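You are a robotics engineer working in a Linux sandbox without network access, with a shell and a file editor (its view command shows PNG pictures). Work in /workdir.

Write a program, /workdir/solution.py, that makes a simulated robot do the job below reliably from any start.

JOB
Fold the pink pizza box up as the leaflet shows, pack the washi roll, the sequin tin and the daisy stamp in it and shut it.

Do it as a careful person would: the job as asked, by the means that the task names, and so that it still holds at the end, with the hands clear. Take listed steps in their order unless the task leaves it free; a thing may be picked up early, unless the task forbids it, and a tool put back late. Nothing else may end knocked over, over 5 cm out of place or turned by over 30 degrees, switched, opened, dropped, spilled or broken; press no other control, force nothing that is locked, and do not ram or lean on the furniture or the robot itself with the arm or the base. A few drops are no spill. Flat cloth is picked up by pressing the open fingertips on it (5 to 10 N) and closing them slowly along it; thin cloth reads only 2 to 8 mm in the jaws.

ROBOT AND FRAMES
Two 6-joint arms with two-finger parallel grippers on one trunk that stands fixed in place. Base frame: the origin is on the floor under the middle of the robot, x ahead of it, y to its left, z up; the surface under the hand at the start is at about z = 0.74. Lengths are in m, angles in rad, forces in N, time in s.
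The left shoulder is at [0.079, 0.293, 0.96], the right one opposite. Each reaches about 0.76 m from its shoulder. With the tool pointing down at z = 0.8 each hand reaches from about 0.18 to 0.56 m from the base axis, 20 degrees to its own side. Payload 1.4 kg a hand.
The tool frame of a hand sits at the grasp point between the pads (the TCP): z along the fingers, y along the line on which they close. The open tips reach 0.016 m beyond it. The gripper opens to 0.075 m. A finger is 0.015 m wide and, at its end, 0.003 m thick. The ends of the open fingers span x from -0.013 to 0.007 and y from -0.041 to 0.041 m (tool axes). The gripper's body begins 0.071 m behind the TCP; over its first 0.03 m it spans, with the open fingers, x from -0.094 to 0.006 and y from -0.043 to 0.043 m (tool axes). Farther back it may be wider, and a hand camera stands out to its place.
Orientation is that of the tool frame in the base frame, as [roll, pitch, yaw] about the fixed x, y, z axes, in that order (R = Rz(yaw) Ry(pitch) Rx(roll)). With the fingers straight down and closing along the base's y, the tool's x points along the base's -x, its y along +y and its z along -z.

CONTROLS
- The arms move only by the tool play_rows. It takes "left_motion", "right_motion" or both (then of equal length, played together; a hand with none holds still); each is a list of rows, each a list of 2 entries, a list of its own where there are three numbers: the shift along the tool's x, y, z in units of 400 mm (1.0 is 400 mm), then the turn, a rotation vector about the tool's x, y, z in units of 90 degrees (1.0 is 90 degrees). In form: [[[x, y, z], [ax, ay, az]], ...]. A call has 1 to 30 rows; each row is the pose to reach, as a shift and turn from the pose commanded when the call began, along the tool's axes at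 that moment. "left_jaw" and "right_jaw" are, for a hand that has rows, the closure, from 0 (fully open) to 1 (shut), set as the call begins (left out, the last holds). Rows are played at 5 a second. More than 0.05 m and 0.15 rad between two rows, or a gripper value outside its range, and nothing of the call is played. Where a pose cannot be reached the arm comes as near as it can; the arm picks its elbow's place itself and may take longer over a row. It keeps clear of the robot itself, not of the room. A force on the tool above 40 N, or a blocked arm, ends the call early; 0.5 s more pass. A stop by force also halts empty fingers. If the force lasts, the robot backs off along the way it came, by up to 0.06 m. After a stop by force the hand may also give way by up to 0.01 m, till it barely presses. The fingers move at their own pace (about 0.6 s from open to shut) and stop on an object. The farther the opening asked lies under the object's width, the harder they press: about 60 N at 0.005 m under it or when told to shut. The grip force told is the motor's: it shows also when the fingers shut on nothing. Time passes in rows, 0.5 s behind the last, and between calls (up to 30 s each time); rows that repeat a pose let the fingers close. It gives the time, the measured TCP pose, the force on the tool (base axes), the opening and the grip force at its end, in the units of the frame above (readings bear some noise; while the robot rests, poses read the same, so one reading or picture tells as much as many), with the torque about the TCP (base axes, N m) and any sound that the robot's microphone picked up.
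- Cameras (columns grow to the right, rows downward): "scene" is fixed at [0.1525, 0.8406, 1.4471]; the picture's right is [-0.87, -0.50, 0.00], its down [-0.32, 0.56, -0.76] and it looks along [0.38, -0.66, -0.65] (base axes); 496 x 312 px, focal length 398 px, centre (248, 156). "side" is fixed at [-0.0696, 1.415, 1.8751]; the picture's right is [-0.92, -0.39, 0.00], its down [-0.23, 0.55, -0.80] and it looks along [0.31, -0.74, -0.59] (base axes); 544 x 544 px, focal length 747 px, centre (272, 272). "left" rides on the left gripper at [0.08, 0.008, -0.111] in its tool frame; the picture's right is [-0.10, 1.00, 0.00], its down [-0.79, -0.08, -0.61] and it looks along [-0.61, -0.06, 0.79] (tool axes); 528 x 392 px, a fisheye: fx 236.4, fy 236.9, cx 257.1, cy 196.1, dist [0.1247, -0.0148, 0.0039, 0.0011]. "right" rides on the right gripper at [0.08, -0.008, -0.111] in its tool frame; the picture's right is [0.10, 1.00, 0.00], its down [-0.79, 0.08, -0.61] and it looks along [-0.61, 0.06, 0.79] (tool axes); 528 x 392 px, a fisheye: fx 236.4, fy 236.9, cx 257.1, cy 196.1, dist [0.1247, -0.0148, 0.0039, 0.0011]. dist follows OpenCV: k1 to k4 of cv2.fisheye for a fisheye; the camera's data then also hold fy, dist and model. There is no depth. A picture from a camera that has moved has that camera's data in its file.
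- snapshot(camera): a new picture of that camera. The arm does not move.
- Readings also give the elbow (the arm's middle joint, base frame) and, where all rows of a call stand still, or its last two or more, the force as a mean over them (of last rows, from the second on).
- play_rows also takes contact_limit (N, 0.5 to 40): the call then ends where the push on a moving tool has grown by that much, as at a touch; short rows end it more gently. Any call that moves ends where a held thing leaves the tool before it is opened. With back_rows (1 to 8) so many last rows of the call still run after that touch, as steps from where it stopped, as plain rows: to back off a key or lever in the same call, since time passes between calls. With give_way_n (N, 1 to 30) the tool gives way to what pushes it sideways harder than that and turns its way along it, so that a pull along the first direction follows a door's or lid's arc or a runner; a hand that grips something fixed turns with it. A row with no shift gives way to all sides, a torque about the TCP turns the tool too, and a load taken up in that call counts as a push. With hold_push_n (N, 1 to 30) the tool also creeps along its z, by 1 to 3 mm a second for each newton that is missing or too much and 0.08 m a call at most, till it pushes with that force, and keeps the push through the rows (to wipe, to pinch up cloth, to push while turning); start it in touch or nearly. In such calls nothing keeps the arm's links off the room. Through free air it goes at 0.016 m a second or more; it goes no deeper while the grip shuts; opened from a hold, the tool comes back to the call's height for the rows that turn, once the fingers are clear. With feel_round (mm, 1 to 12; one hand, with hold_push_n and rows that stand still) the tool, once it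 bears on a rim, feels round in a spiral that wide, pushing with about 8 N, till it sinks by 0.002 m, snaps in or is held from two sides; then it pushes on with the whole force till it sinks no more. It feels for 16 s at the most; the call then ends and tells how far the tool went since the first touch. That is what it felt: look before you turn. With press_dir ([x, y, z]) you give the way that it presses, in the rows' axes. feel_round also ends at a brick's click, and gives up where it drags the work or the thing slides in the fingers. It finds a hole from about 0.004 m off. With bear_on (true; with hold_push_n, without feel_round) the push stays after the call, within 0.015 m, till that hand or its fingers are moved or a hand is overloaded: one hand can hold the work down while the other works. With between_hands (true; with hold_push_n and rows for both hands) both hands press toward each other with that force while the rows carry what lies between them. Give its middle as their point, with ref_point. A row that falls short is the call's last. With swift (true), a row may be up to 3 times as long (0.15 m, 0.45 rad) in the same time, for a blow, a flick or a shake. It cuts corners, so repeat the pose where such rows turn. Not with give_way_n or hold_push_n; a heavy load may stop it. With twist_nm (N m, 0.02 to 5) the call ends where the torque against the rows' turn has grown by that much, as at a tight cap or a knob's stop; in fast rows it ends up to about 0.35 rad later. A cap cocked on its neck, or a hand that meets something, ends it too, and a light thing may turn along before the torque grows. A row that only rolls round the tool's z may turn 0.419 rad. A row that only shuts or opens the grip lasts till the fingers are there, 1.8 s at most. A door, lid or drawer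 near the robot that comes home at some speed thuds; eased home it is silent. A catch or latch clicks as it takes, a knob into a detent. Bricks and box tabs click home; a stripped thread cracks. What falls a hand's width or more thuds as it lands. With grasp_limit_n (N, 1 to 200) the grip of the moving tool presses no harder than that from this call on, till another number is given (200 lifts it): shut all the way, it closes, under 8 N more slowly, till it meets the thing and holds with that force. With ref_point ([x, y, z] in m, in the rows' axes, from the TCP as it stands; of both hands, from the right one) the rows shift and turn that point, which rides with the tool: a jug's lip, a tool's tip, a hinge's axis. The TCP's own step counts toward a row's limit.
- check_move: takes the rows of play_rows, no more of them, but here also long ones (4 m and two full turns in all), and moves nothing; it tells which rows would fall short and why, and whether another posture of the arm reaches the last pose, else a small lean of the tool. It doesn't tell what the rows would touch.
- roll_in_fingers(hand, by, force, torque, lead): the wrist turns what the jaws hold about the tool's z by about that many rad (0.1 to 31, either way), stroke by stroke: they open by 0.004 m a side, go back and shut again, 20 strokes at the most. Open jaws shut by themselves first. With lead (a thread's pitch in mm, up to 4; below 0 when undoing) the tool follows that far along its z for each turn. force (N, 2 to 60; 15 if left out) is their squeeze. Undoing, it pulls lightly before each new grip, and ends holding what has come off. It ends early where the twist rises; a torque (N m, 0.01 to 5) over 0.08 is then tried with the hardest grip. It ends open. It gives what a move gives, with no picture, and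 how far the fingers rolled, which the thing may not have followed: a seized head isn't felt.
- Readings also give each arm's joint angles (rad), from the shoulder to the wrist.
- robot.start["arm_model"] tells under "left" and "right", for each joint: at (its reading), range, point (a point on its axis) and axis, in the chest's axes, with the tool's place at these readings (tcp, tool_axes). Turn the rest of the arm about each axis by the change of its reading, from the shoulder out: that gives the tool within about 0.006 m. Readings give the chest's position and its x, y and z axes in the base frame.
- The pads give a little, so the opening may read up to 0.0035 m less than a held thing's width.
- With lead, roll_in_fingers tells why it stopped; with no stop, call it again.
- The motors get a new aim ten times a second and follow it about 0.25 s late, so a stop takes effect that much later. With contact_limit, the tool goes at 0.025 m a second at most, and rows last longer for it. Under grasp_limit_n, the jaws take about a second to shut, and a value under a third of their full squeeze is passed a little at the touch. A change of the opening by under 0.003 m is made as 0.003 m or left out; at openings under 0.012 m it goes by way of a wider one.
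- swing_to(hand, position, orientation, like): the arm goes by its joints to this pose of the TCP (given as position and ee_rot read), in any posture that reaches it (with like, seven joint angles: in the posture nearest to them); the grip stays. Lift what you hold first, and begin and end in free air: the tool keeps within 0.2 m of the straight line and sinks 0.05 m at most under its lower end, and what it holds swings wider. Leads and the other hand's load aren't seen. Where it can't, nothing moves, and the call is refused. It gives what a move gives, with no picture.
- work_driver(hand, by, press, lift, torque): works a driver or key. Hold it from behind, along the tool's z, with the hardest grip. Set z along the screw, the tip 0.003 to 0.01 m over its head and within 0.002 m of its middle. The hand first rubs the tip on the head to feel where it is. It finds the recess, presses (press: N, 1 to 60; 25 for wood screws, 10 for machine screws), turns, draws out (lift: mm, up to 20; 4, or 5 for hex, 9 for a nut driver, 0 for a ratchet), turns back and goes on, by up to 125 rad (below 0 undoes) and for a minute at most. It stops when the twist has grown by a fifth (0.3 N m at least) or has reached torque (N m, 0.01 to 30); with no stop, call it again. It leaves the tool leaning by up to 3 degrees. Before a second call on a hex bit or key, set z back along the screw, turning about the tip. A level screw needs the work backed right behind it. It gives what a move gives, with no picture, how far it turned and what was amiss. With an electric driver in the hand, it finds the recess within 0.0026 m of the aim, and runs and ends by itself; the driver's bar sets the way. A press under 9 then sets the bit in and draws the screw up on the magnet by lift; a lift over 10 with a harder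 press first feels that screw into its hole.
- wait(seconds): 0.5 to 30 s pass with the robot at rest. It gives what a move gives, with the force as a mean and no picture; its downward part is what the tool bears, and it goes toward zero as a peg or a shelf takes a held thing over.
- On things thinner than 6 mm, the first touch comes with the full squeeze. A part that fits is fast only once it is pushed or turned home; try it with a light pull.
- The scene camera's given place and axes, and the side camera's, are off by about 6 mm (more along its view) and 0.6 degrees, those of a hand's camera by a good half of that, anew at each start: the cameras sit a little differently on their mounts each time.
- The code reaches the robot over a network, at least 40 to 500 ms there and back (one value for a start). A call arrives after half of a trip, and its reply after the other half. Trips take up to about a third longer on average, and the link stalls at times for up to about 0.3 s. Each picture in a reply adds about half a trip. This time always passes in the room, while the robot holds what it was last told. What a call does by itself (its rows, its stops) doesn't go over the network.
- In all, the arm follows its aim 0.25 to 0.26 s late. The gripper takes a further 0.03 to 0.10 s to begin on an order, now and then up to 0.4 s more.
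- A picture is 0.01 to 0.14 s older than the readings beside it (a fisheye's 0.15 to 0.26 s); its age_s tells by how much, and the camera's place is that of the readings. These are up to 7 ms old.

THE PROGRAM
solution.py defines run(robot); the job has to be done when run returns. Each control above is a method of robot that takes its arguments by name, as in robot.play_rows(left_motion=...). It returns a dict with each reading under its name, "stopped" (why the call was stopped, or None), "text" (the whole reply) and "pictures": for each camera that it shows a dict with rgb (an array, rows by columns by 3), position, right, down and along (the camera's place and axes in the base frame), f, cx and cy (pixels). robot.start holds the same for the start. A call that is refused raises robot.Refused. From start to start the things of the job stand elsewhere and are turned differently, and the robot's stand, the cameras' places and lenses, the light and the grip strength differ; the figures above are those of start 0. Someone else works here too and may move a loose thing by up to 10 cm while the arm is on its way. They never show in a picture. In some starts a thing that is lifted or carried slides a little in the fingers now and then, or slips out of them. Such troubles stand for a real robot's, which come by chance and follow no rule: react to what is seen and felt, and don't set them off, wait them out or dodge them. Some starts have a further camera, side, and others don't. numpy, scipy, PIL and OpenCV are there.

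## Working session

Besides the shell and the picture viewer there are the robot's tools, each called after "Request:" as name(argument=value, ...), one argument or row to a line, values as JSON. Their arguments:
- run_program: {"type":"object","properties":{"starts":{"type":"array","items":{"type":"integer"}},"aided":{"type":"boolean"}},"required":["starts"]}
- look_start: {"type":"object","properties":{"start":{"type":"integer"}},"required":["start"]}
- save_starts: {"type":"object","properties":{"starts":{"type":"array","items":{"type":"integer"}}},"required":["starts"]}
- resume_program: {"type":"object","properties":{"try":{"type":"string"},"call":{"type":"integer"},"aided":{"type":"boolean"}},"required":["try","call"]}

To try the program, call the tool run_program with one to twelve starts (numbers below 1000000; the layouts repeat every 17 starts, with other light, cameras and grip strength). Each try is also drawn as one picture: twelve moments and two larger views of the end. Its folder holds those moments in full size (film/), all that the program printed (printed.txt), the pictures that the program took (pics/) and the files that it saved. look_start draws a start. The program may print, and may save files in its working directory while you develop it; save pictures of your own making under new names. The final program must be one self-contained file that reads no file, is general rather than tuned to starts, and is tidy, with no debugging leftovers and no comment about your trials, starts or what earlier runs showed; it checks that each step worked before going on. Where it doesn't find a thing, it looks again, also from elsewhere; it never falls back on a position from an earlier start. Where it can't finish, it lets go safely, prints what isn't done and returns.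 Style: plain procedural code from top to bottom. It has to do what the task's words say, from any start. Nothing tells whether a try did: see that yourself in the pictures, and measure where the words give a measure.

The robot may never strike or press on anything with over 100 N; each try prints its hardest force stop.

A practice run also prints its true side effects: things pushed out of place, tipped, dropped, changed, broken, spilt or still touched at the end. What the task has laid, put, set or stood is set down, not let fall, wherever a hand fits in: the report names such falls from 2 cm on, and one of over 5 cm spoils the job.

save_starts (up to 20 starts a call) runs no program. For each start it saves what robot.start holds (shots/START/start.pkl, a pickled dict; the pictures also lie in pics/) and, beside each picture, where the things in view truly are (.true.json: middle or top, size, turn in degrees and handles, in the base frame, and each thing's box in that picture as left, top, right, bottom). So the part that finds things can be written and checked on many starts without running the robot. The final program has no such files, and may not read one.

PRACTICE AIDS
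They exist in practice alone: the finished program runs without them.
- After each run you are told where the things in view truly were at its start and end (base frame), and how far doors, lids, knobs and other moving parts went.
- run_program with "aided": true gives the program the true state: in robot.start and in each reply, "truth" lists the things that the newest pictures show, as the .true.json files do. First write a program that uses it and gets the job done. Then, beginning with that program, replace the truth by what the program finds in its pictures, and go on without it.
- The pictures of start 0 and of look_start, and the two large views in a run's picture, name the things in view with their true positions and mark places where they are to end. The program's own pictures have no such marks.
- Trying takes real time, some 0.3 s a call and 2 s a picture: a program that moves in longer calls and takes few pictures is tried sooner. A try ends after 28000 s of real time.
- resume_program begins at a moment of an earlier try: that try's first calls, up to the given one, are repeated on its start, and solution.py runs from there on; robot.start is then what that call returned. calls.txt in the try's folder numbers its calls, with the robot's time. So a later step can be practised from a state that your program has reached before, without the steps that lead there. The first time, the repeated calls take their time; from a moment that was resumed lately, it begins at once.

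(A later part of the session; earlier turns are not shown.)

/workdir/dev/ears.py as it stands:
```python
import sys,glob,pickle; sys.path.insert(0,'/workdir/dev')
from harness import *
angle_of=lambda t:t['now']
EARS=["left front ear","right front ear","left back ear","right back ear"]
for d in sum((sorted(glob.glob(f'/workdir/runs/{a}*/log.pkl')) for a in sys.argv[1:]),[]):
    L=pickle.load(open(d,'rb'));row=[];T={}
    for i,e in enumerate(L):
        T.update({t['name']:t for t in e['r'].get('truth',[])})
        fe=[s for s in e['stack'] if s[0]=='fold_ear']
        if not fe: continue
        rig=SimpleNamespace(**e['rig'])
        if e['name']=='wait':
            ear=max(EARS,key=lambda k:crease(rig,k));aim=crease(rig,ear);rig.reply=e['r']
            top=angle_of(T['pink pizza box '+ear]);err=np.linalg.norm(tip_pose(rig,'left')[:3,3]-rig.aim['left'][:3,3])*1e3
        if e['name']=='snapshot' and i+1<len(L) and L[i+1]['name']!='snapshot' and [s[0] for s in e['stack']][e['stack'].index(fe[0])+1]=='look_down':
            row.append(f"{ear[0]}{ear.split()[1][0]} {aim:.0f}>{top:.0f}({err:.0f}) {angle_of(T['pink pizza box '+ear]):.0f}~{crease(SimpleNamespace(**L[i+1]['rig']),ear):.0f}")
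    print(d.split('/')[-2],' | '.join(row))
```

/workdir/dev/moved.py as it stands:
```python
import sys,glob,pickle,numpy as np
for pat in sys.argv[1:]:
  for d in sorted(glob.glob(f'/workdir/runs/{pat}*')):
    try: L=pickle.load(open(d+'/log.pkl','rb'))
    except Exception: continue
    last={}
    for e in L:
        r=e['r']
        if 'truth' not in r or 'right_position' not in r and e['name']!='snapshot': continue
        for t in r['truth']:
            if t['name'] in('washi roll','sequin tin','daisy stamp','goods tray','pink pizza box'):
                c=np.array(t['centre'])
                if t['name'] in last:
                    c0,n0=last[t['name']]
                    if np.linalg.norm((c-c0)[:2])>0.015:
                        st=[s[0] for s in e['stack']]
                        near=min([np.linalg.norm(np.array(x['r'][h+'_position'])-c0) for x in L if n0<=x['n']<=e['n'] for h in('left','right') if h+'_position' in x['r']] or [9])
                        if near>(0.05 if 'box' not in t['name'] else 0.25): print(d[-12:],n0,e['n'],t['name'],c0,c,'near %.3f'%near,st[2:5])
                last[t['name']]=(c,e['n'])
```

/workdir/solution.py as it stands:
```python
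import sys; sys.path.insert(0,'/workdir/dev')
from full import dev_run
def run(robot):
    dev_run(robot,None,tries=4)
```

```bash
cd /workdir && grep -v "stops so far" runs/098_start53/trace.txt | grep -n -B14 -A12 "^Tried" | cut -c1-220; python3 dev/ears.py 098 | tail -20; python3 dev/moved.py 098 | tail -20
```

```text
1-[5 4s] #0 find the box:  box 424,111,28 est+0-3-0
2-      fits s92s92l86r91
3-[25 62s] #1 learn how the arms sit:  box 424,111,28 est-4-1-0
4-      fits r86 r83 r91 r80 l87 l85 l86 l83
5-   [51] ['right hand out of reach, approached as far as the arm can: row 1 (row 1: joint 3 at its end (1 is at the shoulder); short by 0.011 m and 0.017 rad)']
6:Tried to fold the left side up, but a move ended early (right hand out of reach, approached as far as the arm can: row 1 (row 1: joint 3 at its end (1 is at the shoulder); short by 0.011 m and 0.017 rad)).
7-[133 282s] #2 fold the left side up: Ls=84 Rs=1 Lfe=-1 Lbe=-1 box 349,208,-88 est-4+1-0
8-      fits l85r89s94s81 l90r92s86s86 s87s85l87r93 l86r86s89s76 l87r83s92s82 l93r80s90s63 l84r85s88s72 l91r75
9-[174 394s] #3 fold the right side up: Ls=84 Rs=84 Lfe=-1 Rfe=-1 Lbe=-1 Rbe=-1 box 347,214,-90 est-4+1-0
10-      fits r69 l91r43 l85r78
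11-[203 470s] #4 fold the left front ear in: Ls=84 Rs=84 Lfe=88 Rfe=-1 Lbe=-1 Rbe=-1 box 409,372,-154 est-2+1+0
12-      fits l59r69 l59r71
13-[221 522s] #5 fold the right front ear in: Ls=84 Rs=85 Lfe=87 Rfe=87 Rbe=-1 box 409,372,-154 est-1+2+0
14-      fits l66r78
15-[251 603s] #6 fold the left back ear in: Ls=85 Rs=84 Lfe=87 Rfe=87 Lbe=87 box 377,331,-10 est-3+0+0
16-      fits l62r77 l70r76
17-[269 655s] #7 fold the right back ear in: Ls=85 Rs=85 Lfe=87 Rfe=87 Lbe=87 Rbe=88 box 377,333,-10 est-2+0+0
18-      fits l69r73
098_start46 lf 148>148(2) 88~87 | rf 148>148(2) 87~87 | lb 148>148(2) 87~87 | rb 148>149(2) 87~87
098_start47 lf 148>149(3) 88~87 | rf 148>148(4) 87~87 | lb 148>148(2) 87~87 | rb 148>148(7) 87~87
098_start48 lf 148>148(4) 87~87 | rf 148>148(3) 87~87 | lb 148>148(4) 87~87 | rb 148>148(5) 87~87
098_start49 lf 148>148(4) 87~87 | rf 148>148(3) 87~87 | lb 148>148(4) 88~87 | rb 148>148(6) 87~87
098_start50 lf 148>148(4) 87~87 | rf 148>148(3) 87~87 | lb 148>148(2) 88~87 | rb 148>148(5) 87~87
098_start51 lf 148>149(3) 88~87 | rf 148>148(2) 87~87 | lb 148>148(2) 87~87 | rb 148>148(4) 87~87
098_start52 lf 148>148(4) 87~87 | rf 148>148(4) 87~87 | lb 148>148(3) 87~87 | rb 148>148(7) 86~87
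098_start53 lf 148>148(4) 88~87 | rf 148>148(3) 87~87 | lb 148>148(4) 87~87 | rb 148>149(3) 88~87
098_start54 lf 148>148(5) 87~87 | rf 148>148(4) 87~87 | lb 148>148(4) 87~87 | rb 148>148(7) 86~87
098_start55 lf 148>149(4) 88~87 | rf 148>148(5) 87~87 | lb 148>148(3) 87~87 | rb 148>148(5) 87~87
098_start56 lf 148>149(4) 88~87 | rf 148>148(3) 87~87 | lb 148>148(3) 87~87 | rb 148>148(4) 87~87
098_start57 lf 148>148(4) 88~87 | rf 148>148(3) 87~87 | lb 148>148(5) 88~87 | rb 148>148(4) 87~87
/098_start51 428 429 daisy stamp [0.376 0.154 0.752] [0.444 0.171 0.752] near 0.067 ['set_box_down', 'bend', 'follow']
/098_start52 430 431 washi roll [0.336 0.19  0.751] [0.406 0.211 0.751] near 0.099 ['set_box_down', 'bend', 'follow']
/098_start52 430 431 sequin tin [0.325 0.14  0.751] [0.392 0.162 0.752] near 0.061 ['set_box_down', 'bend', 'follow']
/098_start52 430 431 daisy stamp [0.377 0.148 0.752] [0.445 0.168 0.752] near 0.065 ['set_box_down', 'bend', 'follow']
/098_start53 480 481 washi roll [0.344 0.185 0.751] [0.41  0.207 0.751] near 0.100 ['set_box_down', 'bend', 'follow']
/098_start53 480 481 sequin tin [0.328 0.137 0.751] [0.392 0.159 0.752] near 0.067 ['set_box_down', 'bend', 'follow']
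/098_start53 480 481 daisy stamp [0.387 0.144 0.752] [0.451 0.164 0.752] near 0.063 ['set_box_down', 'bend', 'follow']
/098_start54 419 420 washi roll [0.333 0.191 0.751] [0.407 0.214 0.752] near 0.104 ['set_box_down', 'bend', 'follow']
/098_start54 419 420 sequin tin [0.321 0.141 0.751] [0.392 0.164 0.753] near 0.068 ['set_box_down', 'bend', 'follow']
/098_start54 419 420 daisy stamp [0.382 0.145 0.752] [0.453 0.165 0.753] near 0.065 ['set_box_down', 'bend', 'follow']
/098_start55 425 426 washi roll [0.339 0.19  0.751] [0.414 0.208 0.751] near 0.111 ['set_box_down', 'bend', 'follow']
/098_start55 425 426 sequin tin [0.321 0.142 0.751] [0.394 0.161 0.752] near 0.075 ['set_box_down', 'bend', 'follow']
/098_start55 425 426 daisy stamp [0.379 0.145 0.752] [0.452 0.161 0.752] near 0.069 ['set_box_down', 'bend', 'follow']
/098_start56 378 379 washi roll [ 0.491 -0.198  0.752] [ 0.48  -0.226  0.752] near 0.057 ['pack', 'pick_up', 'travel']
/098_start56 440 441 washi roll [0.336 0.192 0.751] [0.406 0.215 0.751] near 0.105 ['set_box_down', 'bend', 'follow']
/098_start56 440 441 sequin tin [0.325 0.138 0.751] [0.392 0.162 0.752] near 0.064 ['set_box_down', 'bend', 'follow']
/098_start56 440 441 daisy stamp [0.376 0.151 0.752] [0.445 0.172 0.752] near 0.066 ['set_box_down', 'bend', 'follow']
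/098_start57 437 438 washi roll [0.343 0.195 0.751] [0.414 0.205 0.751] near 0.101 ['set_box_down', 'bend', 'follow']
/098_start57 437 438 sequin tin [0.321 0.15  0.751] [0.389 0.162 0.752] near 0.073 ['set_box_down', 'bend', 'follow']
/098_start57 437 438 daisy stamp [0.382 0.161 0.752] [0.45  0.169 0.752] near 0.070 ['set_box_down', 'bend', 'follow']
```

```bash
cd /workdir && cat dev/tr.py; cat dev/moved.py; python3 dev/moved.py 098 | grep -v set_box_down; python3 dev/tr.py 098_start57 346 393 | cut -c1-230
```

```text
import sys,glob,pickle; sys.path.insert(0,'/workdir/dev')
from harness import *
# tr.py RUN first last [keys] : per-call trace
d=glob.glob(f'/workdir/runs/{sys.argv[1]}*')[0]
L=pickle.load(open(d+'/log.pkl','rb'));a,b=int(sys.argv[2]),int(sys.argv[3]);keys=sys.argv[4].split(',') if len(sys.argv)>4 else None
truth=[];last=None
for e in L:
    r=e['r'];truth=r.get('truth',truth)
    if 'left_position' in r: last=r
    if not a<=e['n']<=b: continue
    rig=SimpleNamespace(**e['rig']);rig.reply=last or rig.reply
    rig.robot=SimpleNamespace(truth=truth,n=e['n'],t=r.get('time',0))
    st=[s for s in e['stack'] if s[0] not in('do_step','<lambda>','play','ask','follow','<listcomp>')]
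    tag=f"{st[0][1]}:"+'>'.join(s[0] for s in st[1:3])+(' '+e['kw']['camera'] if e['name']=='snapshot' else '')
    hands=[h for h in HANDS if h+'_motion' in e['kw']]
    for h in hands:
        if rig.reply[h+'_gripper_force']>5 and rig.reply[h+'_finger_gap']>0.0005: tag+=' gap%.1f'%(rig.reply[h+'_finger_gap']*1e3)
    if r.get('stopped'): tag+=' STOP '+r['stopped'][:60]
    if 'refused' in e: tag+=' REFUSED '+e['refused'][:200]
    tell(rig,tag,hands,keys)
import sys,glob,pickle,numpy as np
for pat in sys.argv[1:]:
  for d in sorted(glob.glob(f'/workdir/runs/{pat}*')):
    try: L=pickle.load(open(d+'/log.pkl','rb'))
    except Exception: continue
    last={}
    for e in L:
        r=e['r']
        if 'truth' not in r or 'right_position' not in r and e['name']!='snapshot': continue
        for t in r['truth']:
            if t['name'] in('washi roll','sequin tin','daisy stamp','goods tray','pink pizza box'):
                c=np.array(t['centre'])
                if t['name'] in last:
                    c0,n0=last[t['name']]
                    if np.linalg.norm((c-c0)[:2])>0.015:
                        st=[s[0] for s in e['stack']]
                        near=min([np.linalg.norm(np.array(x['r'][h+'_position'])-c0) for x in L if n0<=x['n']<=e['n'] for h in('left','right') if h+'_position' in x['r']] or [9])
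                        if near>(0.05 if 'box' not in t['name'] else 0.25): print(d[-12:],n0,e['n'],t['name'],c0,c,'near %.3f'%near,st[2:5])
                last[t['name']]=(c,e['n'])
/098_start56 378 379 washi roll [ 0.491 -0.198  0.752] [ 0.48  -0.226  0.752] near 0.057 ['pack', 'pick_up', 'travel']
[346 0s] 289:fold_on_lid>look_at_lid right Ls=89 Rs=89 Lfe=90 Rfe=90 Lbe=88 Rbe=88 fw=90 top=89 in=92 bw=36 Lw=88 flap=64 box 430,181,8 est+0-1+0
[347 978s] 305:set_box_down>bend gap8.7 Ls=89 Rs=89 Lfe=90 Rfe=90 Lbe=88 Rbe=88 fw=90 top=89 in=92 bw=36 Rw=90 flap=64 box 349,151,11 est+82+31-3 |r at -75,-86,28.8 err 0.4,-0.5,-0.4 F [ 4  4 -1]
[348 979s] 305:set_box_down>let_go gap8.7 Ls=89 Rs=89 Lfe=90 Rfe=90 Lbe=88 Rbe=88 fw=90 top=89 in=92 bw=36 Rw=90 flap=64 box 349,151,11 est-4-1+1 |r at 10,-67,29.0 err 0.2,-0.6,-0.2 F [ 4  4 -2]
[349 981s] 305:set_box_down>let_go Ls=89 Rs=89 Lfe=90 Rfe=90 Lbe=88 Rbe=88 fw=89 top=88 in=91 bw=35 Rw=90 flap=64 box 349,151,11 est-4-1+1 |r at 9,-66,27.8 err -1.0,-0.5,-1.4 F [ 4  3 -1]
[350 982s] 305:set_box_down>let_go Ls=89 Rs=89 Lfe=90 Rfe=90 Lbe=88 Rbe=88 fw=89 top=88 in=91 bw=35 Rw=90 flap=64 box 349,151,11 est-4-1+1 |r at 9,-66,27.9 err -1.1,-0.4,-1.3 F [ 3  3 -3]
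[351 986s] 305:set_box_down>travel Ls=89 Rs=89 Lfe=90 Rfe=90 Lbe=88 fw=89 top=88 in=91 Lw=88 Rw=90 flap=64 box 349,151,11 est-4-1+1 |r at -17,-151,156.6 err -0.6,-1.2,-3.4 F [ 1  1 -3]
[352 0s] 305:set_box_down>look left Ls=89 Rs=89 Lfe=90 Rfe=90 Lbe=88 fw=89 top=88 in=91 Lw=88 Rw=90 flap=64 box 349,151,11 est-4-1+1
[353 0s] 305:set_box_down>look right Ls=89 Rs=89 Lfe=90 Rfe=90 Lbe=88 fw=89 top=88 in=91 Lw=88 Rw=90 flap=64 box 349,151,11 est-4-1+1
[354 993s] 306:look_for>travel Lfe=90 Lbe=88 Rbe=88 fw=89 top=88 in=91 bw=35 Lw=88 Rw=90 flap=64 box 349,151,11 est-0+2+0 |l at -0,218,263.1 err -4.5,-2.5,3.1 F [4 0 2] |r at -80,-301,229.6 err -0.8,2.8,-0.4 F [4 2 1]
[355 0s] 306:look_for>see_things left Lfe=90 Lbe=88 Rbe=88 fw=89 top=88 bw=35 Lw=88 Rw=90 flap=64 box 349,151,11 est-0+2+0
[356 0s] 306:look_for>see_things right Lfe=90 Lbe=88 Rbe=88 fw=89 top=88 bw=35 Lw=88 Rw=90 flap=64 box 349,151,11 est-0+2+0
[357 1003s] 308:pick_up>travel Ls=89 Rs=89 Lbe=88 Rbe=88 top=88 bw=35 Lw=88 Rw=90 flap=64 box 349,151,11 est-0+2+0 wa(-44,-452,12 e-1+2) se(25,-418,12 e-3+0) da(62,-354,13 e-2+1) |r at -48,-453,56.7 err -1.0,-0.2,-0.3 F [0 1 2]
[358 0s] 308:pick_up>see_things right Ls=89 Rs=89 Lbe=88 Rbe=88 top=88 bw=35 Lw=88 Rw=90 flap=64 box 349,151,11 est-0+2+0 wa(-44,-452,12 e-1+2) se(25,-418,12 e-3+0) da(62,-354,13 e-2+1)
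[359 1005s] 308:pick_up>go Ls=89 Rs=89 Lbe=88 Rbe=88 top=88 bw=35 Lw=88 Rw=90 flap=64 box 349,151,11 est-0+2+0 wa(-44,-452,12 e-2-2) se(25,-418,12 e-3+0) da(62,-354,13 e-2+1) |r at -52,-455,38.7 err -3.6,1.0,-3.3 F [0 1 2]
[360 1007s] 308:pick_up>touch_down Ls=89 Rs=89 Lbe=88 Rbe=88 top=88 bw=35 Lw=88 Rw=90 flap=64 box 349,151,11 est-0+2+0 wa(-44,-452,12 e-2-2) se(25,-418,12 e-3+0) da(62,-354,13 e-2+1) |r at -53,-455,16.4 err -4.5,1.2,-2.6 F [0 1 3]
[361 1009s] 308:pick_up>touch_down Ls=89 Rs=89 Lbe=88 Rbe=88 top=88 bw=35 Lw=88 Rw=90 flap=64 box 349,151,11 est-0+2+0 wa(-44,-452,12 e-2-2) se(25,-418,12 e-3+0) da(62,-354,13 e-2+1) |r at -52,-454,6.3 err -3.2,1.6,-0.7 F [-1  1  
[362 1013s] 308:pick_up>set_jaw gap41.8 Ls=89 Rs=89 Lbe=88 Rbe=88 top=88 bw=35 Lw=88 Rw=90 flap=64 box 349,151,11 est-0+2+0 wa(-42,-454,12 e-4+0) se(27,-416,12 e-5-3) da(64,-351,13 e-4-3) |r at -50,-456,6.4 err -1.6,-0.3,-0.6 F [ 
[363 1019s] 310:travel gap41.8 Ls=89 Rs=89 Lfe=90 Rfe=90 Lbe=88 Rbe=88 fw=89 top=88 in=91 bw=35 box 349,151,11 est-0+2+0 wa(-3,46,90 tilt1) se(27,-416,12 e-5-3) da(64,-351,13 e-4-3) |r at -4,39,86.9 err -3.5,3.4,-3.1 F [-7 -6 -1]
[364 0s] 311:look>take left Ls=89 Rs=89 Lfe=90 Rfe=90 Lbe=88 Rbe=88 fw=89 top=88 in=91 bw=35 box 349,151,11 est-0+2+0 wa(-3,46,90 tilt1) se(27,-416,12 e-5-3) da(64,-351,13 e-4-3)
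[365 0s] 311:look>take right Ls=89 Rs=89 Lfe=90 Rfe=90 Lbe=88 Rbe=88 fw=89 top=88 in=91 bw=35 box 349,151,11 est-0+2+0 wa(-3,46,90 tilt1) se(27,-416,12 e-5-3) da(64,-351,13 e-4-3)
[366 1024s] 312:set_down>travel gap41.8 Ls=89 Rs=89 Lfe=90 Rfe=90 Lbe=88 Rbe=88 fw=89 top=88 in=91 bw=35 box 349,151,11 est-1+2+0 wa(-2,47,75 tilt1) se(27,-416,12 e-5-3) da(64,-351,13 e-4-3) |r at -3,40,73.3 err -2.8,3.8,-3.7 F [1
[367 1027s] 312:set_down>touch_down gap41.8 Ls=89 Rs=89 Lfe=90 Rfe=90 Lbe=88 Rbe=88 fw=89 top=88 in=91 bw=35 box 349,151,11 est-1+2+0 wa(-3,46,20) se(27,-416,12 e-5-3) da(64,-351,13 e-4-3) |r at -4,40,17.9 err -4.0,3.7,-1.1 F [0 1
[368 1029s] 312:set_down>touch_down gap41.8 Ls=89 Rs=89 Lfe=90 Rfe=90 Lbe=88 Rbe=88 fw=89 top=88 in=91 bw=35 box 349,151,11 est-1+2+0 wa(-3,45,11) se(27,-416,12 e-5-3) da(64,-351,13 e-4-3) |r at -3,39,8.6 err -3.4,3.0,1.6 F [0 0 4
[369 1031s] 312:set_down>set_jaw Ls=89 Rs=89 Lfe=90 Rfe=90 Lbe=88 Rbe=88 fw=89 top=88 in=91 bw=34 box 351,152,11 est-3+1+0 wa(-3,45,11) se(25,-416,12 e-5-3) da(62,-351,13 e-4-3) |r at -4,40,9.6 err -3.9,3.7,2.6 F [0 0 0]
[370 1034s] 312:set_down>go Ls=89 Rs=89 Lfe=90 Rfe=90 Lbe=88 Rbe=88 fw=89 top=88 in=91 bw=34 box 351,152,11 est-3+1+0 wa(-3,45,11 e+2-8) se(25,-416,12 e-5-3) da(62,-351,13 e-4-3) |r at -6,38,80.6 err -6.2,1.8,-6.4 F [ 0 -1 -2]
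[371 1037s] 317:look_for>travel Ls=89 Rs=89 Lfe=90 Rfe=90 Lbe=88 fw=89 top=88 in=91 Lw=88 Rw=90 flap=64 box 351,152,11 est-3+1+0 wa(-3,45,11 e+2-8) se(25,-416,12 e-5-3) da(62,-351,13 e-4-3) |l at -2,220,262.9 err -6.2,-0.6,2.9 F [
[372 0s] 317:look_for>see_things left Ls=89 Rs=89 Lfe=90 Rfe=90 Lbe=88 fw=89 top=88 in=91 Lw=88 Rw=90 flap=64 box 351,152,11 est-3+1+0 wa(-3,45,11 e+2-8) se(25,-416,12 e-5-3) da(62,-351,13 e-4-3)
[373 0s] 317:look_for>see_things right Ls=89 Rs=89 Lfe=90 Rfe=90 Lbe=88 fw=89 top=88 in=91 Lw=88 Rw=90 flap=64 box 351,152,11 est-3+1+0 wa(-3,45,11 e+2-8) se(25,-416,12 e-5-3) da(62,-351,13 e-4-3)
[374 1046s] 306:look_for>travel Ls=89 Rs=89 Lfe=90 Rfe=90 Lbe=88 fw=89 top=88 in=91 Lw=88 Rw=90 flap=64 box 351,152,11 est-3+1+0 wa(-3,45,11 e+1+2) se(25,-416,12 e-5-3) da(62,-351,13 e-4-3) |l at -2,220,262.8 err -6.4,-0.7,2.8 F [
[375 0s] 306:look_for>see_things left Ls=89 Rs=89 Lfe=90 Rfe=90 Lbe=88 fw=89 top=88 in=91 Lw=88 Rw=90 flap=64 box 351,152,11 est-3+1+0 wa(-3,45,11 e+1+2) se(25,-416,12 e-5-3) da(62,-351,13 e-4-3)
[376 0s] 306:look_for>see_things right Ls=89 Rs=89 Lfe=90 Rfe=90 Lbe=88 fw=89 top=88 in=91 Lw=88 Rw=90 flap=64 box 351,152,11 est-3+1+0 wa(-3,45,11 e+1+2) se(25,-416,12 e-5-3) da(62,-351,13 e-4-3)
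[377 1055s] 308:pick_up>travel Ls=89 Rs=89 Lfe=90 Rfe=90 Lbe=88 Rbe=88 fw=89 top=88 in=91 bw=34 box 351,152,11 est-3+1+0 wa(-3,45,11 e+1+3) se(25,-416,12 e-5-3) da(62,-351,13 e-4-3) |r at -1,45,52.0 err -1.7,-2.2,-5.0 F [-1 -1  2]
[378 0s] 308:pick_up>see_things right Ls=89 Rs=89 Lfe=90 Rfe=90 Lbe=88 Rbe=88 fw=89 top=88 in=91 bw=34 box 351,152,11 est-3+1+0 wa(-3,45,11 e+1+3) se(25,-416,12 e-5-3) da(62,-351,13 e-4-3)
[379 1057s] 308:pick_up>go Ls=89 Rs=89 Lfe=90 Rfe=90 Lbe=88 Rbe=88 fw=89 top=88 in=91 bw=34 box 351,152,11 est-3+1+0 wa(-3,45,11 e-3+4) se(25,-416,12 e-5-3) da(62,-351,13 e-4-3) |r at -2,47,42.9 err 1.1,-2.0,0.9 F [-1 -1  2]
[380 1059s] 308:pick_up>touch_down Ls=89 Rs=89 Lfe=90 Rfe=90 Lbe=88 Rbe=88 fw=89 top=88 in=91 bw=34 box 351,152,11 est-3+1+0 wa(-3,45,11 e-3+4) se(25,-416,12 e-5-3) da(62,-351,13 e-4-3) |r at -3,48,18.0 err 0.4,-0.9,-1.0 F [0 1 2]
[381 1061s] 308:pick_up>touch_down Ls=89 Rs=89 Lfe=90 Rfe=90 Lbe=88 Rbe=88 fw=89 top=88 in=91 bw=34 box 351,152,11 est-3+1+0 wa(-3,45,11 e-3+4) se(25,-416,12 e-5-3) da(62,-351,13 e-4-3) |r at -3,48,8.9 err 0.1,-0.9,1.9 F [0 0 3]
[382 1064s] 308:pick_up>set_jaw gap42.8 Ls=89 Rs=89 Lfe=90 Rfe=90 Lbe=88 Rbe=88 fw=89 top=88 in=91 bw=34 box 352,153,11 est-4-0+0 wa(-4,46,11 e-3+3) se(24,-417,12 e-5-3) da(61,-352,13 e-4-3) |r at -3,50,9.0 err -0.2,1.2,2.0 F [-2 
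[383 1068s] 310:travel gap42.8 Ls=89 Rs=89 Lfe=90 Rfe=90 Lbe=88 Rbe=88 fw=89 top=88 in=91 bw=34 box 352,153,11 est-4-0+0 wa(-4,32,87 tilt1 e-6+16) se(24,-417,12 e-5-3) da(61,-352,13 e-4-3) |r at -1,35,85.1 err -1.2,-0.7,-4.9 F [ 5
[384 0s] 311:look>take left Ls=89 Rs=89 Lfe=90 Rfe=90 Lbe=88 Rbe=88 fw=89 top=88 in=91 bw=34 box 352,153,11 est-4-0+0 wa(-4,32,87 tilt1 e-6+16) se(24,-417,12 e-5-3) da(61,-352,13 e-4-3)
[385 0s] 311:look>take right Ls=89 Rs=89 Lfe=90 Rfe=90 Lbe=88 Rbe=88 fw=89 top=88 in=91 bw=34 box 352,153,11 est-4-0+0 wa(-4,32,87 tilt1 e-6+16) se(24,-417,12 e-5-3) da(61,-352,13 e-4-3)
[386 1072s] 312:set_down>travel gap42.8 Ls=89 Rs=89 Lfe=90 Rfe=90 Lbe=88 Rbe=88 fw=89 top=88 in=91 bw=34 box 352,153,11 est-0+4+0 wa(-4,34,70 tilt1 e-6+14) se(24,-417,12 e-5-3) da(61,-352,13 e-4-3) |r at -4,34,68.2 err -3.8,-2.1,-
[387 1075s] 312:set_down>touch_down gap42.8 Ls=89 Rs=89 Lfe=90 Rfe=90 Lbe=88 Rbe=88 fw=89 top=88 in=91 bw=34 box 352,153,11 est-0+4+0 wa(-2,35,18 tilt1 e-7+13) se(24,-417,12 e-5-3) da(61,-352,13 e-4-3) |r at -2,35,16.8 err -1.8,-1
[388 1077s] 312:set_down>touch_down gap42.8 Ls=89 Rs=89 Lfe=90 Rfe=90 Lbe=88 Rbe=88 fw=89 top=88 in=91 bw=34 box 352,153,11 est-0+4+0 wa(0,38,11 e-9+10) se(24,-417,12 e-5-3) da(61,-352,13 e-4-3) |r at -1,37,9.5 err -1.0,1.4,2.5 F 
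[389 1079s] 312:set_down>set_jaw Ls=89 Rs=89 Lfe=90 Rfe=90 Lbe=88 Rbe=88 fw=89 top=88 in=91 bw=34 box 351,154,12 est+1+3-1 wa(1,37,11 e-8+10) se(17,-419,12 e-5-3) da(56,-354,13 e-4-3) |r at -1,38,9.3 err -0.9,1.7,2.3 F [-1 -1  3]
[390 1082s] 312:set_down>go Ls=89 Rs=89 Lfe=90 Rfe=90 Lbe=88 Rbe=88 fw=89 top=88 in=91 bw=34 box 351,154,12 est+1+3-1 wa(1,37,11 e+1+2) se(17,-419,12 e-5-3) da(56,-354,13 e-4-3) |r at -3,35,80.7 err -3.4,-1.2,-6.3 F [ 1 -1 -3]
[391 1085s] 317:look_for>travel Ls=89 Rs=89 Lfe=90 Rfe=90 Lbe=88 fw=89 top=88 in=91 Lw=88 Rw=90 flap=64 box 351,154,12 est+1+3-1 wa(1,37,11 e+1+2) se(17,-419,12 e-5-3) da(56,-354,13 e-4-3) |l at -6,216,262.6 err -7.1,-1.1,2.6 F [3
[392 0s] 317:look_for>see_things left Ls=89 Rs=89 Lfe=90 Rfe=90 Lbe=88 fw=89 top=88 in=91 Lw=88 Rw=90 flap=64 box 351,154,12 est+1+3-1 wa(1,37,11 e+1+2) se(17,-419,12 e-5-3) da(56,-354,13 e-4-3)
[393 0s] 317:look_for>see_things right Ls=89 Rs=89 Lfe=90 Rfe=90 Lbe=88 fw=89 top=88 in=91 Lw=88 Rw=90 flap=64 box 351,154,12 est+1+3-1 wa(1,37,11 e+1+2) se(17,-419,12 e-5-3) da(56,-354,13 e-4-3)
```

```bash
cd /workdir && cat dev/build.py; python3 dev/build.py && python3 - <<'E'
import ast,collections
src=open('solution.py').read()
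t=ast.parse(src)
loads=collections.Counter(n.id for n in ast.walk(t) if isinstance(n,ast.Name) and isinstance(n.ctx,ast.Load))
top=[]
for n in t.body:
    if isinstance(n,(ast.FunctionDef,ast.ClassDef)): top.append(n.name)
    elif isinstance(n,ast.Assign):
        for tg in n.targets:
            top+= [x.id for x in ast.walk(tg) if isinstance(x,ast.Name)]
    elif isinstance(n,(ast.Import,ast.ImportFrom)): top+=[a.asname or a.name for a in n.names]
print('unused top',[x for x in top if not loads[x]])
print('dupes',[k for k,v in collections.Counter(top).items() if v>1])
for f in ast.walk(t):
    if isinstance(f,ast.FunctionDef):
        l={n.id for n in ast.walk(f) if isinstance(n,ast.Name) and isinstance(n.ctx,ast.Load)}
        s={n.id for n in ast.walk(f) if isinstance(n,ast.Name) and isinstance(n.ctx,ast.Store)}|{a.arg for a in f.args.args+f.args.kwonlyargs}
        u=[x for x in s-l if x!='_']
        if u: print(f.name,u)
print(max(map(len,src.splitlines())), len(src.splitlines()))
E
head -30 solution.py; grep -n "truth\|open(\|pickle\|print(" solution.py
```

```text
import glob
parts=[open(f).read().strip('\n') for f in sorted(glob.glob('/workdir/src/*.py'))]
open('/workdir/solution.py','w').write('\n\n\n'.join(parts)+'\n')
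unused top ['run']
dupes ['UNKNOWNS']
144 1861
import re
from contextlib import suppress
from types import SimpleNamespace

import cv2
import numpy as np
from scipy.ndimage import gaussian_filter, map_coordinates
from scipy.spatial.transform import Rotation

MM = 0.001
DEG = np.pi / 180
TABLE = 0.74
HANDS = {"left": 1, "right": -1}
X, Y, Z = np.eye(3)


class Trouble(Exception):
    """A step could not be done."""


class Slip(Trouble):
    """The robot felt what it held leave the fingers."""


# ---------------------------------------------------------------- poses

def turn(axis, angle):
    """Rotation by an angle about a unit axis."""
    x, y, z = axis
    k = np.array([[0, -z, y], [z, 0, -x], [-y, x, 0]])
1847:            print(f"Tried to {what}, but it didn't hold.")
1849:            print(f"Tried to {what}, but {trouble}.")
1860:            print("Not done: " + "; ".join(what for what, _ in STEPS[number:]) + ".")
```

```bash
cd /workdir && python3 - <<'E'
p='src/10_arm.py'
s=open(p).read()
doc='''"""Fold the pizza box as its leaflet shows, pack the washi roll, the sequin tin and the daisy stamp, and shut it.

The box is a model of hinged panels whose outline is fitted to the pictures. The same fit tells how far each soft arm
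truly stands from its readings. The steps of the job are listed at the end of the file."""

'''
if not s.startswith('"""'):
    open(p,'w').write(doc+s)
E
python3 dev/build.py && head -8 solution.py && python3 -c "import solution" && cp solution.py old/solution_099.py && rm -rf __pycache__
```

```text
"""Fold the pizza box as its leaflet shows, pack the washi roll, the sequin tin and the daisy stamp, and shut it.

The box is a model of hinged panels whose outline is fitted to the pictures. The same fit tells how far each soft arm
truly stands from its readings. The steps of the job are listed at the end of the file."""

import re
from contextlib import suppress
from types import SimpleNamespace
```

Request:
run_program(
  starts=[58,59,60,61,62,63,64,65,66,67,68,69],
)

```text
start 58: the program ran to its end; ended at 1287 s after 444 calls; force stops 0; side effects: none; picture: runs/099_start58/film.png
truly, at the start (base frame, m): pink pizza box middle [0.383, 0.184, 0.741], turned -71.0 degrees; washi roll middle [0.404, -0.13, 0.752], turned 86.0 degrees; pink pizza box inside top [0.384, 0.185, 0.743], turned -71.0 degrees; sequin tin middle [0.334, -0.101, 0.752], turned 98.0 degrees; daisy stamp middle [0.26, -0.116, 0.753], turned 78.0 degrees; goods tray middle [0.333, -0.113, 0.746], turned 86.0 degrees; pink pizza box front wall middle [0.294, 0.153, 0.741], turned to -0.0 degrees (shut 90.0, open 0.0); pink pizza box wall top middle [0.269, 0.144, 0.741], turned to -0.0 degrees (shut 90.0, open 0.0); pink pizza box right front ear middle [0.326, 0.058, 0.741], turned to -0.0 degrees (shut 90.0, open 0.0); pink pizza box inner wall middle [0.243, 0.136, 0.741], turned to 0.0 degrees (shut 90.0, open 0.0); pink pizza box right side middle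 [0.416, 0.089, 0.741], turned to -0.0 degrees (shut 90.0, open 0.0); pink pizza box left front ear middle [0.26, 0.248, 0.741], turned to -0.0 degrees (shut 90.0, open 0.0); pink pizza box left side middle [0.349, 0.279, 0.741], turned to -0.0 degrees (shut 90.0, open 0.0); pink pizza box back wall middle [0.471, 0.215, 0.741], turned to -0.0 degrees (shut 90.0, open 0.0); pink pizza box right back ear middle [0.503, 0.12, 0.741], turned to 0.0 degrees (shut 90.0, open 0.0); pink pizza box left back ear middle [0.437, 0.309, 0.741], turned to 0.0 degrees (shut 90.0, open 0.0)
truly, at the end (base frame, m): pink pizza box middle [0.414, 0.169, 0.741], turned 8.0 degrees; pink pizza box inside top [0.414, 0.171, 0.743], turned 8.0 degrees; goods tray middle [0.336, -0.113, 0.746], turned 86.0 degrees; pink pizza box left back ear middle [0.355, 0.227, 0.766], turned to 89.6 degrees (shut 90.0, open 0.0); pink pizza box left front ear middle [0.377, 0.097, 0.766], turned to 89.6 degrees (shut 90.0, open 0.0); pink pizza box back wall middle [0.404, 0.237, 0.766], turned to 89.9 degrees (shut 90.0, open 0.0); pink pizza box wall top middle [0.424, 0.103, 0.79], turned to 87.6 degrees (shut 90.0, open 0.0); pink pizza box front wall middle [0.424, 0.1, 0.766], turned to 89.4 degrees (shut 90.0, open 0.0); pink pizza box inner wall middle [0.423, 0.107, 0.766], turned to 91.6 degrees (shut 90.0, open 0.0); pink pizza box lid flap middle [0.423, 0.111, 0.767], turned to 88.8 degrees (shut 90.0, open 0.0); pink pizza box right back ear middle [0.454, 0.241, 0.766], turned to 89.6 degrees (shut 90.0, open 0.0); pink pizza box left side middle [0.338, 0.158, 0.766], turned to 89.3 degrees (shut 90.0, open 0.0); pink pizza box left lid wing middle [0.342, 0.161, 0.77], turned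 to 88.0 degrees (shut 90.0, open 0.0); pink pizza box lid middle [0.414, 0.174, 0.788], turned to 91.4 degrees (shut 90.0, open 0.0); pink pizza box right front ear middle [0.471, 0.111, 0.766], turned to 89.6 degrees (shut 90.0, open 0.0); pink pizza box right lid wing middle [0.485, 0.182, 0.77], turned to 90.1 degrees (shut 90.0, open 0.0)
truly, parts that move: pink pizza box front wall turns from 90 (shut) to 0 (open) degrees: -0 at the start, -0.1 to 91.4 on the way, 89.4 at the end; pink pizza box wall top turns from 90 (shut) to 0 (open) degrees: -0 at the start, -0.3 to 97.4 on the way, 87.6 at the end; pink pizza box right front ear turns from 90 (shut) to 0 (open) degrees: -0 at the start, -11.7 to 147.1 on the way, 89.6 at the end; pink pizza box inner wall turns from 90 (shut) to 0 (open) degrees: 0 at the start, 0 to 106.9 on the way, 91.6 at the end; pink pizza box right side turns from 90 (shut) to 0 (open) degrees: -0 at the start, -0 to 141.9 on the way, 89.3 at the end; pink pizza box left front ear turns from 90 (shut) to 0 (open) degrees: -0 at the start, -11 to 149 on the way, 89.6 at the end; pink pizza box left side turns from 90 (shut) to 0 (open) degrees: -0 at the start, -0 to 141.6 on the way, 89.3 at the end; pink pizza box back wall turns from 90 (shut) to 0 (open) degrees: -0 at the start, -0.8 to 90.6 on the way, 89.9 at the end

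start 59: the program ran to its end; ended at 1252 s after 438 calls; force stops 0; side effects: none; picture: runs/099_start59/film.png
truly, at the start (base frame, m): pink pizza box middle [0.38, 0.124, 0.741], turned -89.0 degrees; washi roll middle [0.336, -0.255, 0.752], turned -18.0 degrees; pink pizza box inside top [0.382, 0.124, 0.743], turned -89.0 degrees; sequin tin middle [0.381, -0.194, 0.752], turned -6.0 degrees; daisy stamp middle [0.384, -0.119, 0.753], turned -26.0 degrees; pink pizza box right front ear middle [0.288, 0.021, 0.741], turned to -0.0 degrees (shut 90.0, open 0.0); pink pizza box wall top middle [0.26, 0.121, 0.741], turned to -0.0 degrees (shut 90.0, open 0.0); pink pizza box front wall middle [0.287, 0.122, 0.741], turned to -0.0 degrees (shut 90.0, open 0.0); pink pizza box inner wall middle [0.233, 0.121, 0.741], turned to 0.0 degrees (shut 90.0, open 0.0); pink pizza box right side middle [0.383, 0.023, 0.741], turned to -0.0 degrees (shut 90.0, open 0.0); goods tray middle [0.37, -0.19, 0.746], turned -18.0 degrees; pink pizza box left front ear middle [0.283, 0.222, 0.741], turned to -0.0 degrees (shut 90.0, open 0.0); pink pizza box left side middle [0.378, 0.224, 0.741], turned to -0.0 degrees (shut 90.0, open 0.0); pink pizza box right back ear middle [0.475, 0.025, 0.741], turned to 0.0 degrees (shut 90.0, open 0.0); pink pizza box back wall middle [0.474, 0.126, 0.741], turned to -0.0 degrees (shut 90.0, open 0.0); pink pizza box left back ear middle [0.471, 0.226, 0.741], turned to 0.0 degrees (shut 90.0, open 0.0)
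truly, at the end (base frame, m): pink pizza box middle [0.426, 0.172, 0.741], turned 9.0 degrees; washi roll middle [0.413, 0.214, 0.751], turned 42.0 degrees; pink pizza box left back ear middle [0.366, 0.229, 0.766], turned to 89.6 degrees (shut 90.0, open 0.0); pink pizza box left front ear middle [0.389, 0.099, 0.766], turned to 89.6 degrees (shut 90.0, open 0.0); pink pizza box back wall middle [0.415, 0.24, 0.766], turned to 89.8 degrees (shut 90.0, open 0.0); pink pizza box wall top middle [0.436, 0.106, 0.79], turned to 86.8 degrees (shut 90.0, open 0.0); pink pizza box front wall middle [0.437, 0.103, 0.766], turned to 89.4 degrees (shut 90.0, open 0.0); pink pizza box inner wall middle [0.436, 0.11, 0.766], turned to 92.4 degrees (shut 90.0, open 0.0); pink pizza box lid flap middle [0.435, 0.114, 0.769], turned to 89.3 degrees (shut 90.0, open 0.0); pink pizza box right back ear middle [0.465, 0.245, 0.766], turned to 89.6 degrees (shut 90.0, open 0.0); goods tray middle [0.371, -0.192, 0.746], turned -18.0 degrees; pink pizza box left side middle [0.35, 0.16, 0.766], turned to 89.2 degrees (shut 90.0, open 0.0); pink pizza box left lid wing middle [0.354, 0.163, 0.771], turned to 88.4 degrees (shut 90.0, open 0.0); pink pizza box lid middle [0.425, 0.177, 0.789], turned to 90.8 degrees (shut 90.0, open 0.0); pink pizza box right lid wing middle [0.497, 0.185, 0.771], turned to 89.9 degrees (shut 90.0, open 0.0); pink pizza box right side middle [0.502, 0.184, 0.766], turned to 89.2 degrees (shut 90.0, open 0.0)
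truly, parts that move: pink pizza box right front ear turns from 90 (shut) to 0 (open) degrees: -0 at the start, -13.6 to 148.3 on the way, 89.6 at the end; pink pizza box wall top turns from 90 (shut) to 0 (open) degrees: -0 at the start, -0.3 to 97.4 on the way, 86.8 at the end; pink pizza box front wall turns from 90 (shut) to 0 (open) degrees: -0 at the start, -0.1 to 90.9 on the way, 89.4 at the end; pink pizza box inner wall turns from 90 (shut) to 0 (open) degrees: 0 at the start, 0 to 107 on the way, 92.4 at the end; pink pizza box right side turns from 90 (shut) to 0 (open) degrees: -0 at the start, -0 to 142.8 on the way, 89.2 at the end; pink pizza box left front ear turns from 90 (shut) to 0 (open) degrees: -0 at the start, -11.8 to 148.2 on the way, 89.6 at the end; pink pizza box left side turns from 90 (shut) to 0 (open) degrees: -0 at the start, -0 to 142 on the way, 89.2 at the end; pink pizza box right back ear turns from 90 (shut) to 0 (open) degrees: 0 at the start, -13.9 to 148.6 on the way, 89.6 at the end

start 60: the program ran to its end; ended at 1267 s after 464 calls; force stops 0; side effects: none; picture: runs/099_start60/film.png
truly, at the start (base frame, m): pink pizza box middle [0.398, 0.118, 0.741], turned -132.0 degrees; washi roll middle [0.24, -0.28, 0.752], turned -53.0 degrees; pink pizza box inside top [0.4, 0.117, 0.743], turned -132.0 degrees; sequin tin middle [0.312, -0.256, 0.752], turned -41.0 degrees; daisy stamp middle [0.358, -0.197, 0.753], turned -61.0 degrees; pink pizza box right side middle [0.331, 0.043, 0.741], turned to -0.0 degrees (shut 90.0, open 0.0); pink pizza box right front ear middle [0.261, 0.106, 0.741], turned to -0.0 degrees (shut 90.0, open 0.0); pink pizza box right back ear middle [0.401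, -0.019, 0.741], turned to 0.0 degrees (shut 90.0, open 0.0); pink pizza box front wall middle [0.329, 0.18, 0.741], turned to -0.0 degrees (shut 90.0, open 0.0); pink pizza box wall top middle [0.308, 0.198, 0.741], turned to -0.0 degrees (shut 90.0, open 0.0); goods tray middle [0.305, -0.247, 0.746], turned -53.0 degrees; pink pizza box inner wall middle [0.288, 0.216, 0.741], turned to 0.0 degrees (shut 90.0, open 0.0); pink pizza box back wall middle [0.468, 0.056, 0.741], turned to -0.0 degrees (shut 90.0, open 0.0); pink pizza box right lid wing middle [0.476, -0.072, 0.741], turned to 0.0 degrees (shut 90.0, open 0.0); pink pizza box left side middle [0.466, 0.193, 0.741], turned to -0.0 degrees (shut 90.0, open 0.0); pink pizza box left front ear middle [0.395, 0.256, 0.741], turned to -0.0 degrees (shut 90.0, open 0.0)
truly, at the end (base frame, m): pink pizza box middle [0.414, 0.17, 0.741], turned 8.0 degrees; washi roll middle [0.404, 0.21, 0.751], turned -35.0 degrees; pink pizza box inside top [0.414, 0.172, 0.743], turned 8.0 degrees; sequin tin middle [0.387, 0.161, 0.751], turned 17.0 degrees; daisy stamp middle [0.444, 0.163, 0.752], turned -6.0 degrees; pink pizza box left back ear middle [0.355, 0.228, 0.766], turned to 89.6 degrees (shut 90.0, open 0.0); pink pizza box back wall middle [0.404, 0.238, 0.766], turned to 89.9 degrees (shut 90.0, open 0.0); pink pizza box wall top middle [0.424, 0.105, 0.79], turned to 87.1 degrees (shut 90.0, open 0.0); pink pizza box front wall middle [0.424, 0.101, 0.766], turned to 89.4 degrees (shut 90.0, open 0.0); pink pizza box inner wall middle [0.423, 0.108, 0.766], turned to 92.0 degrees (shut 90.0, open 0.0); pink pizza box lid flap middle [0.423, 0.112, 0.767], turned to 89.0 degrees (shut 90.0, open 0.0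); pink pizza box right back ear middle [0.454, 0.242, 0.766], turned to 89.6 degrees (shut 90.0, open 0.0); pink pizza box left side middle [0.338, 0.159, 0.766], turned to 89.3 degrees (shut 90.0, open 0.0); pink pizza box left lid wing middle [0.342, 0.162, 0.77], turned to 88.3 degrees (shut 90.0, open 0.0); pink pizza box lid middle [0.413, 0.175, 0.788], turned to 91.2 degrees (shut 90.0, open 0.0); pink pizza box right front ear middle [0.471, 0.112, 0.766], turned to 89.6 degrees (shut 90.0, open 0.0)
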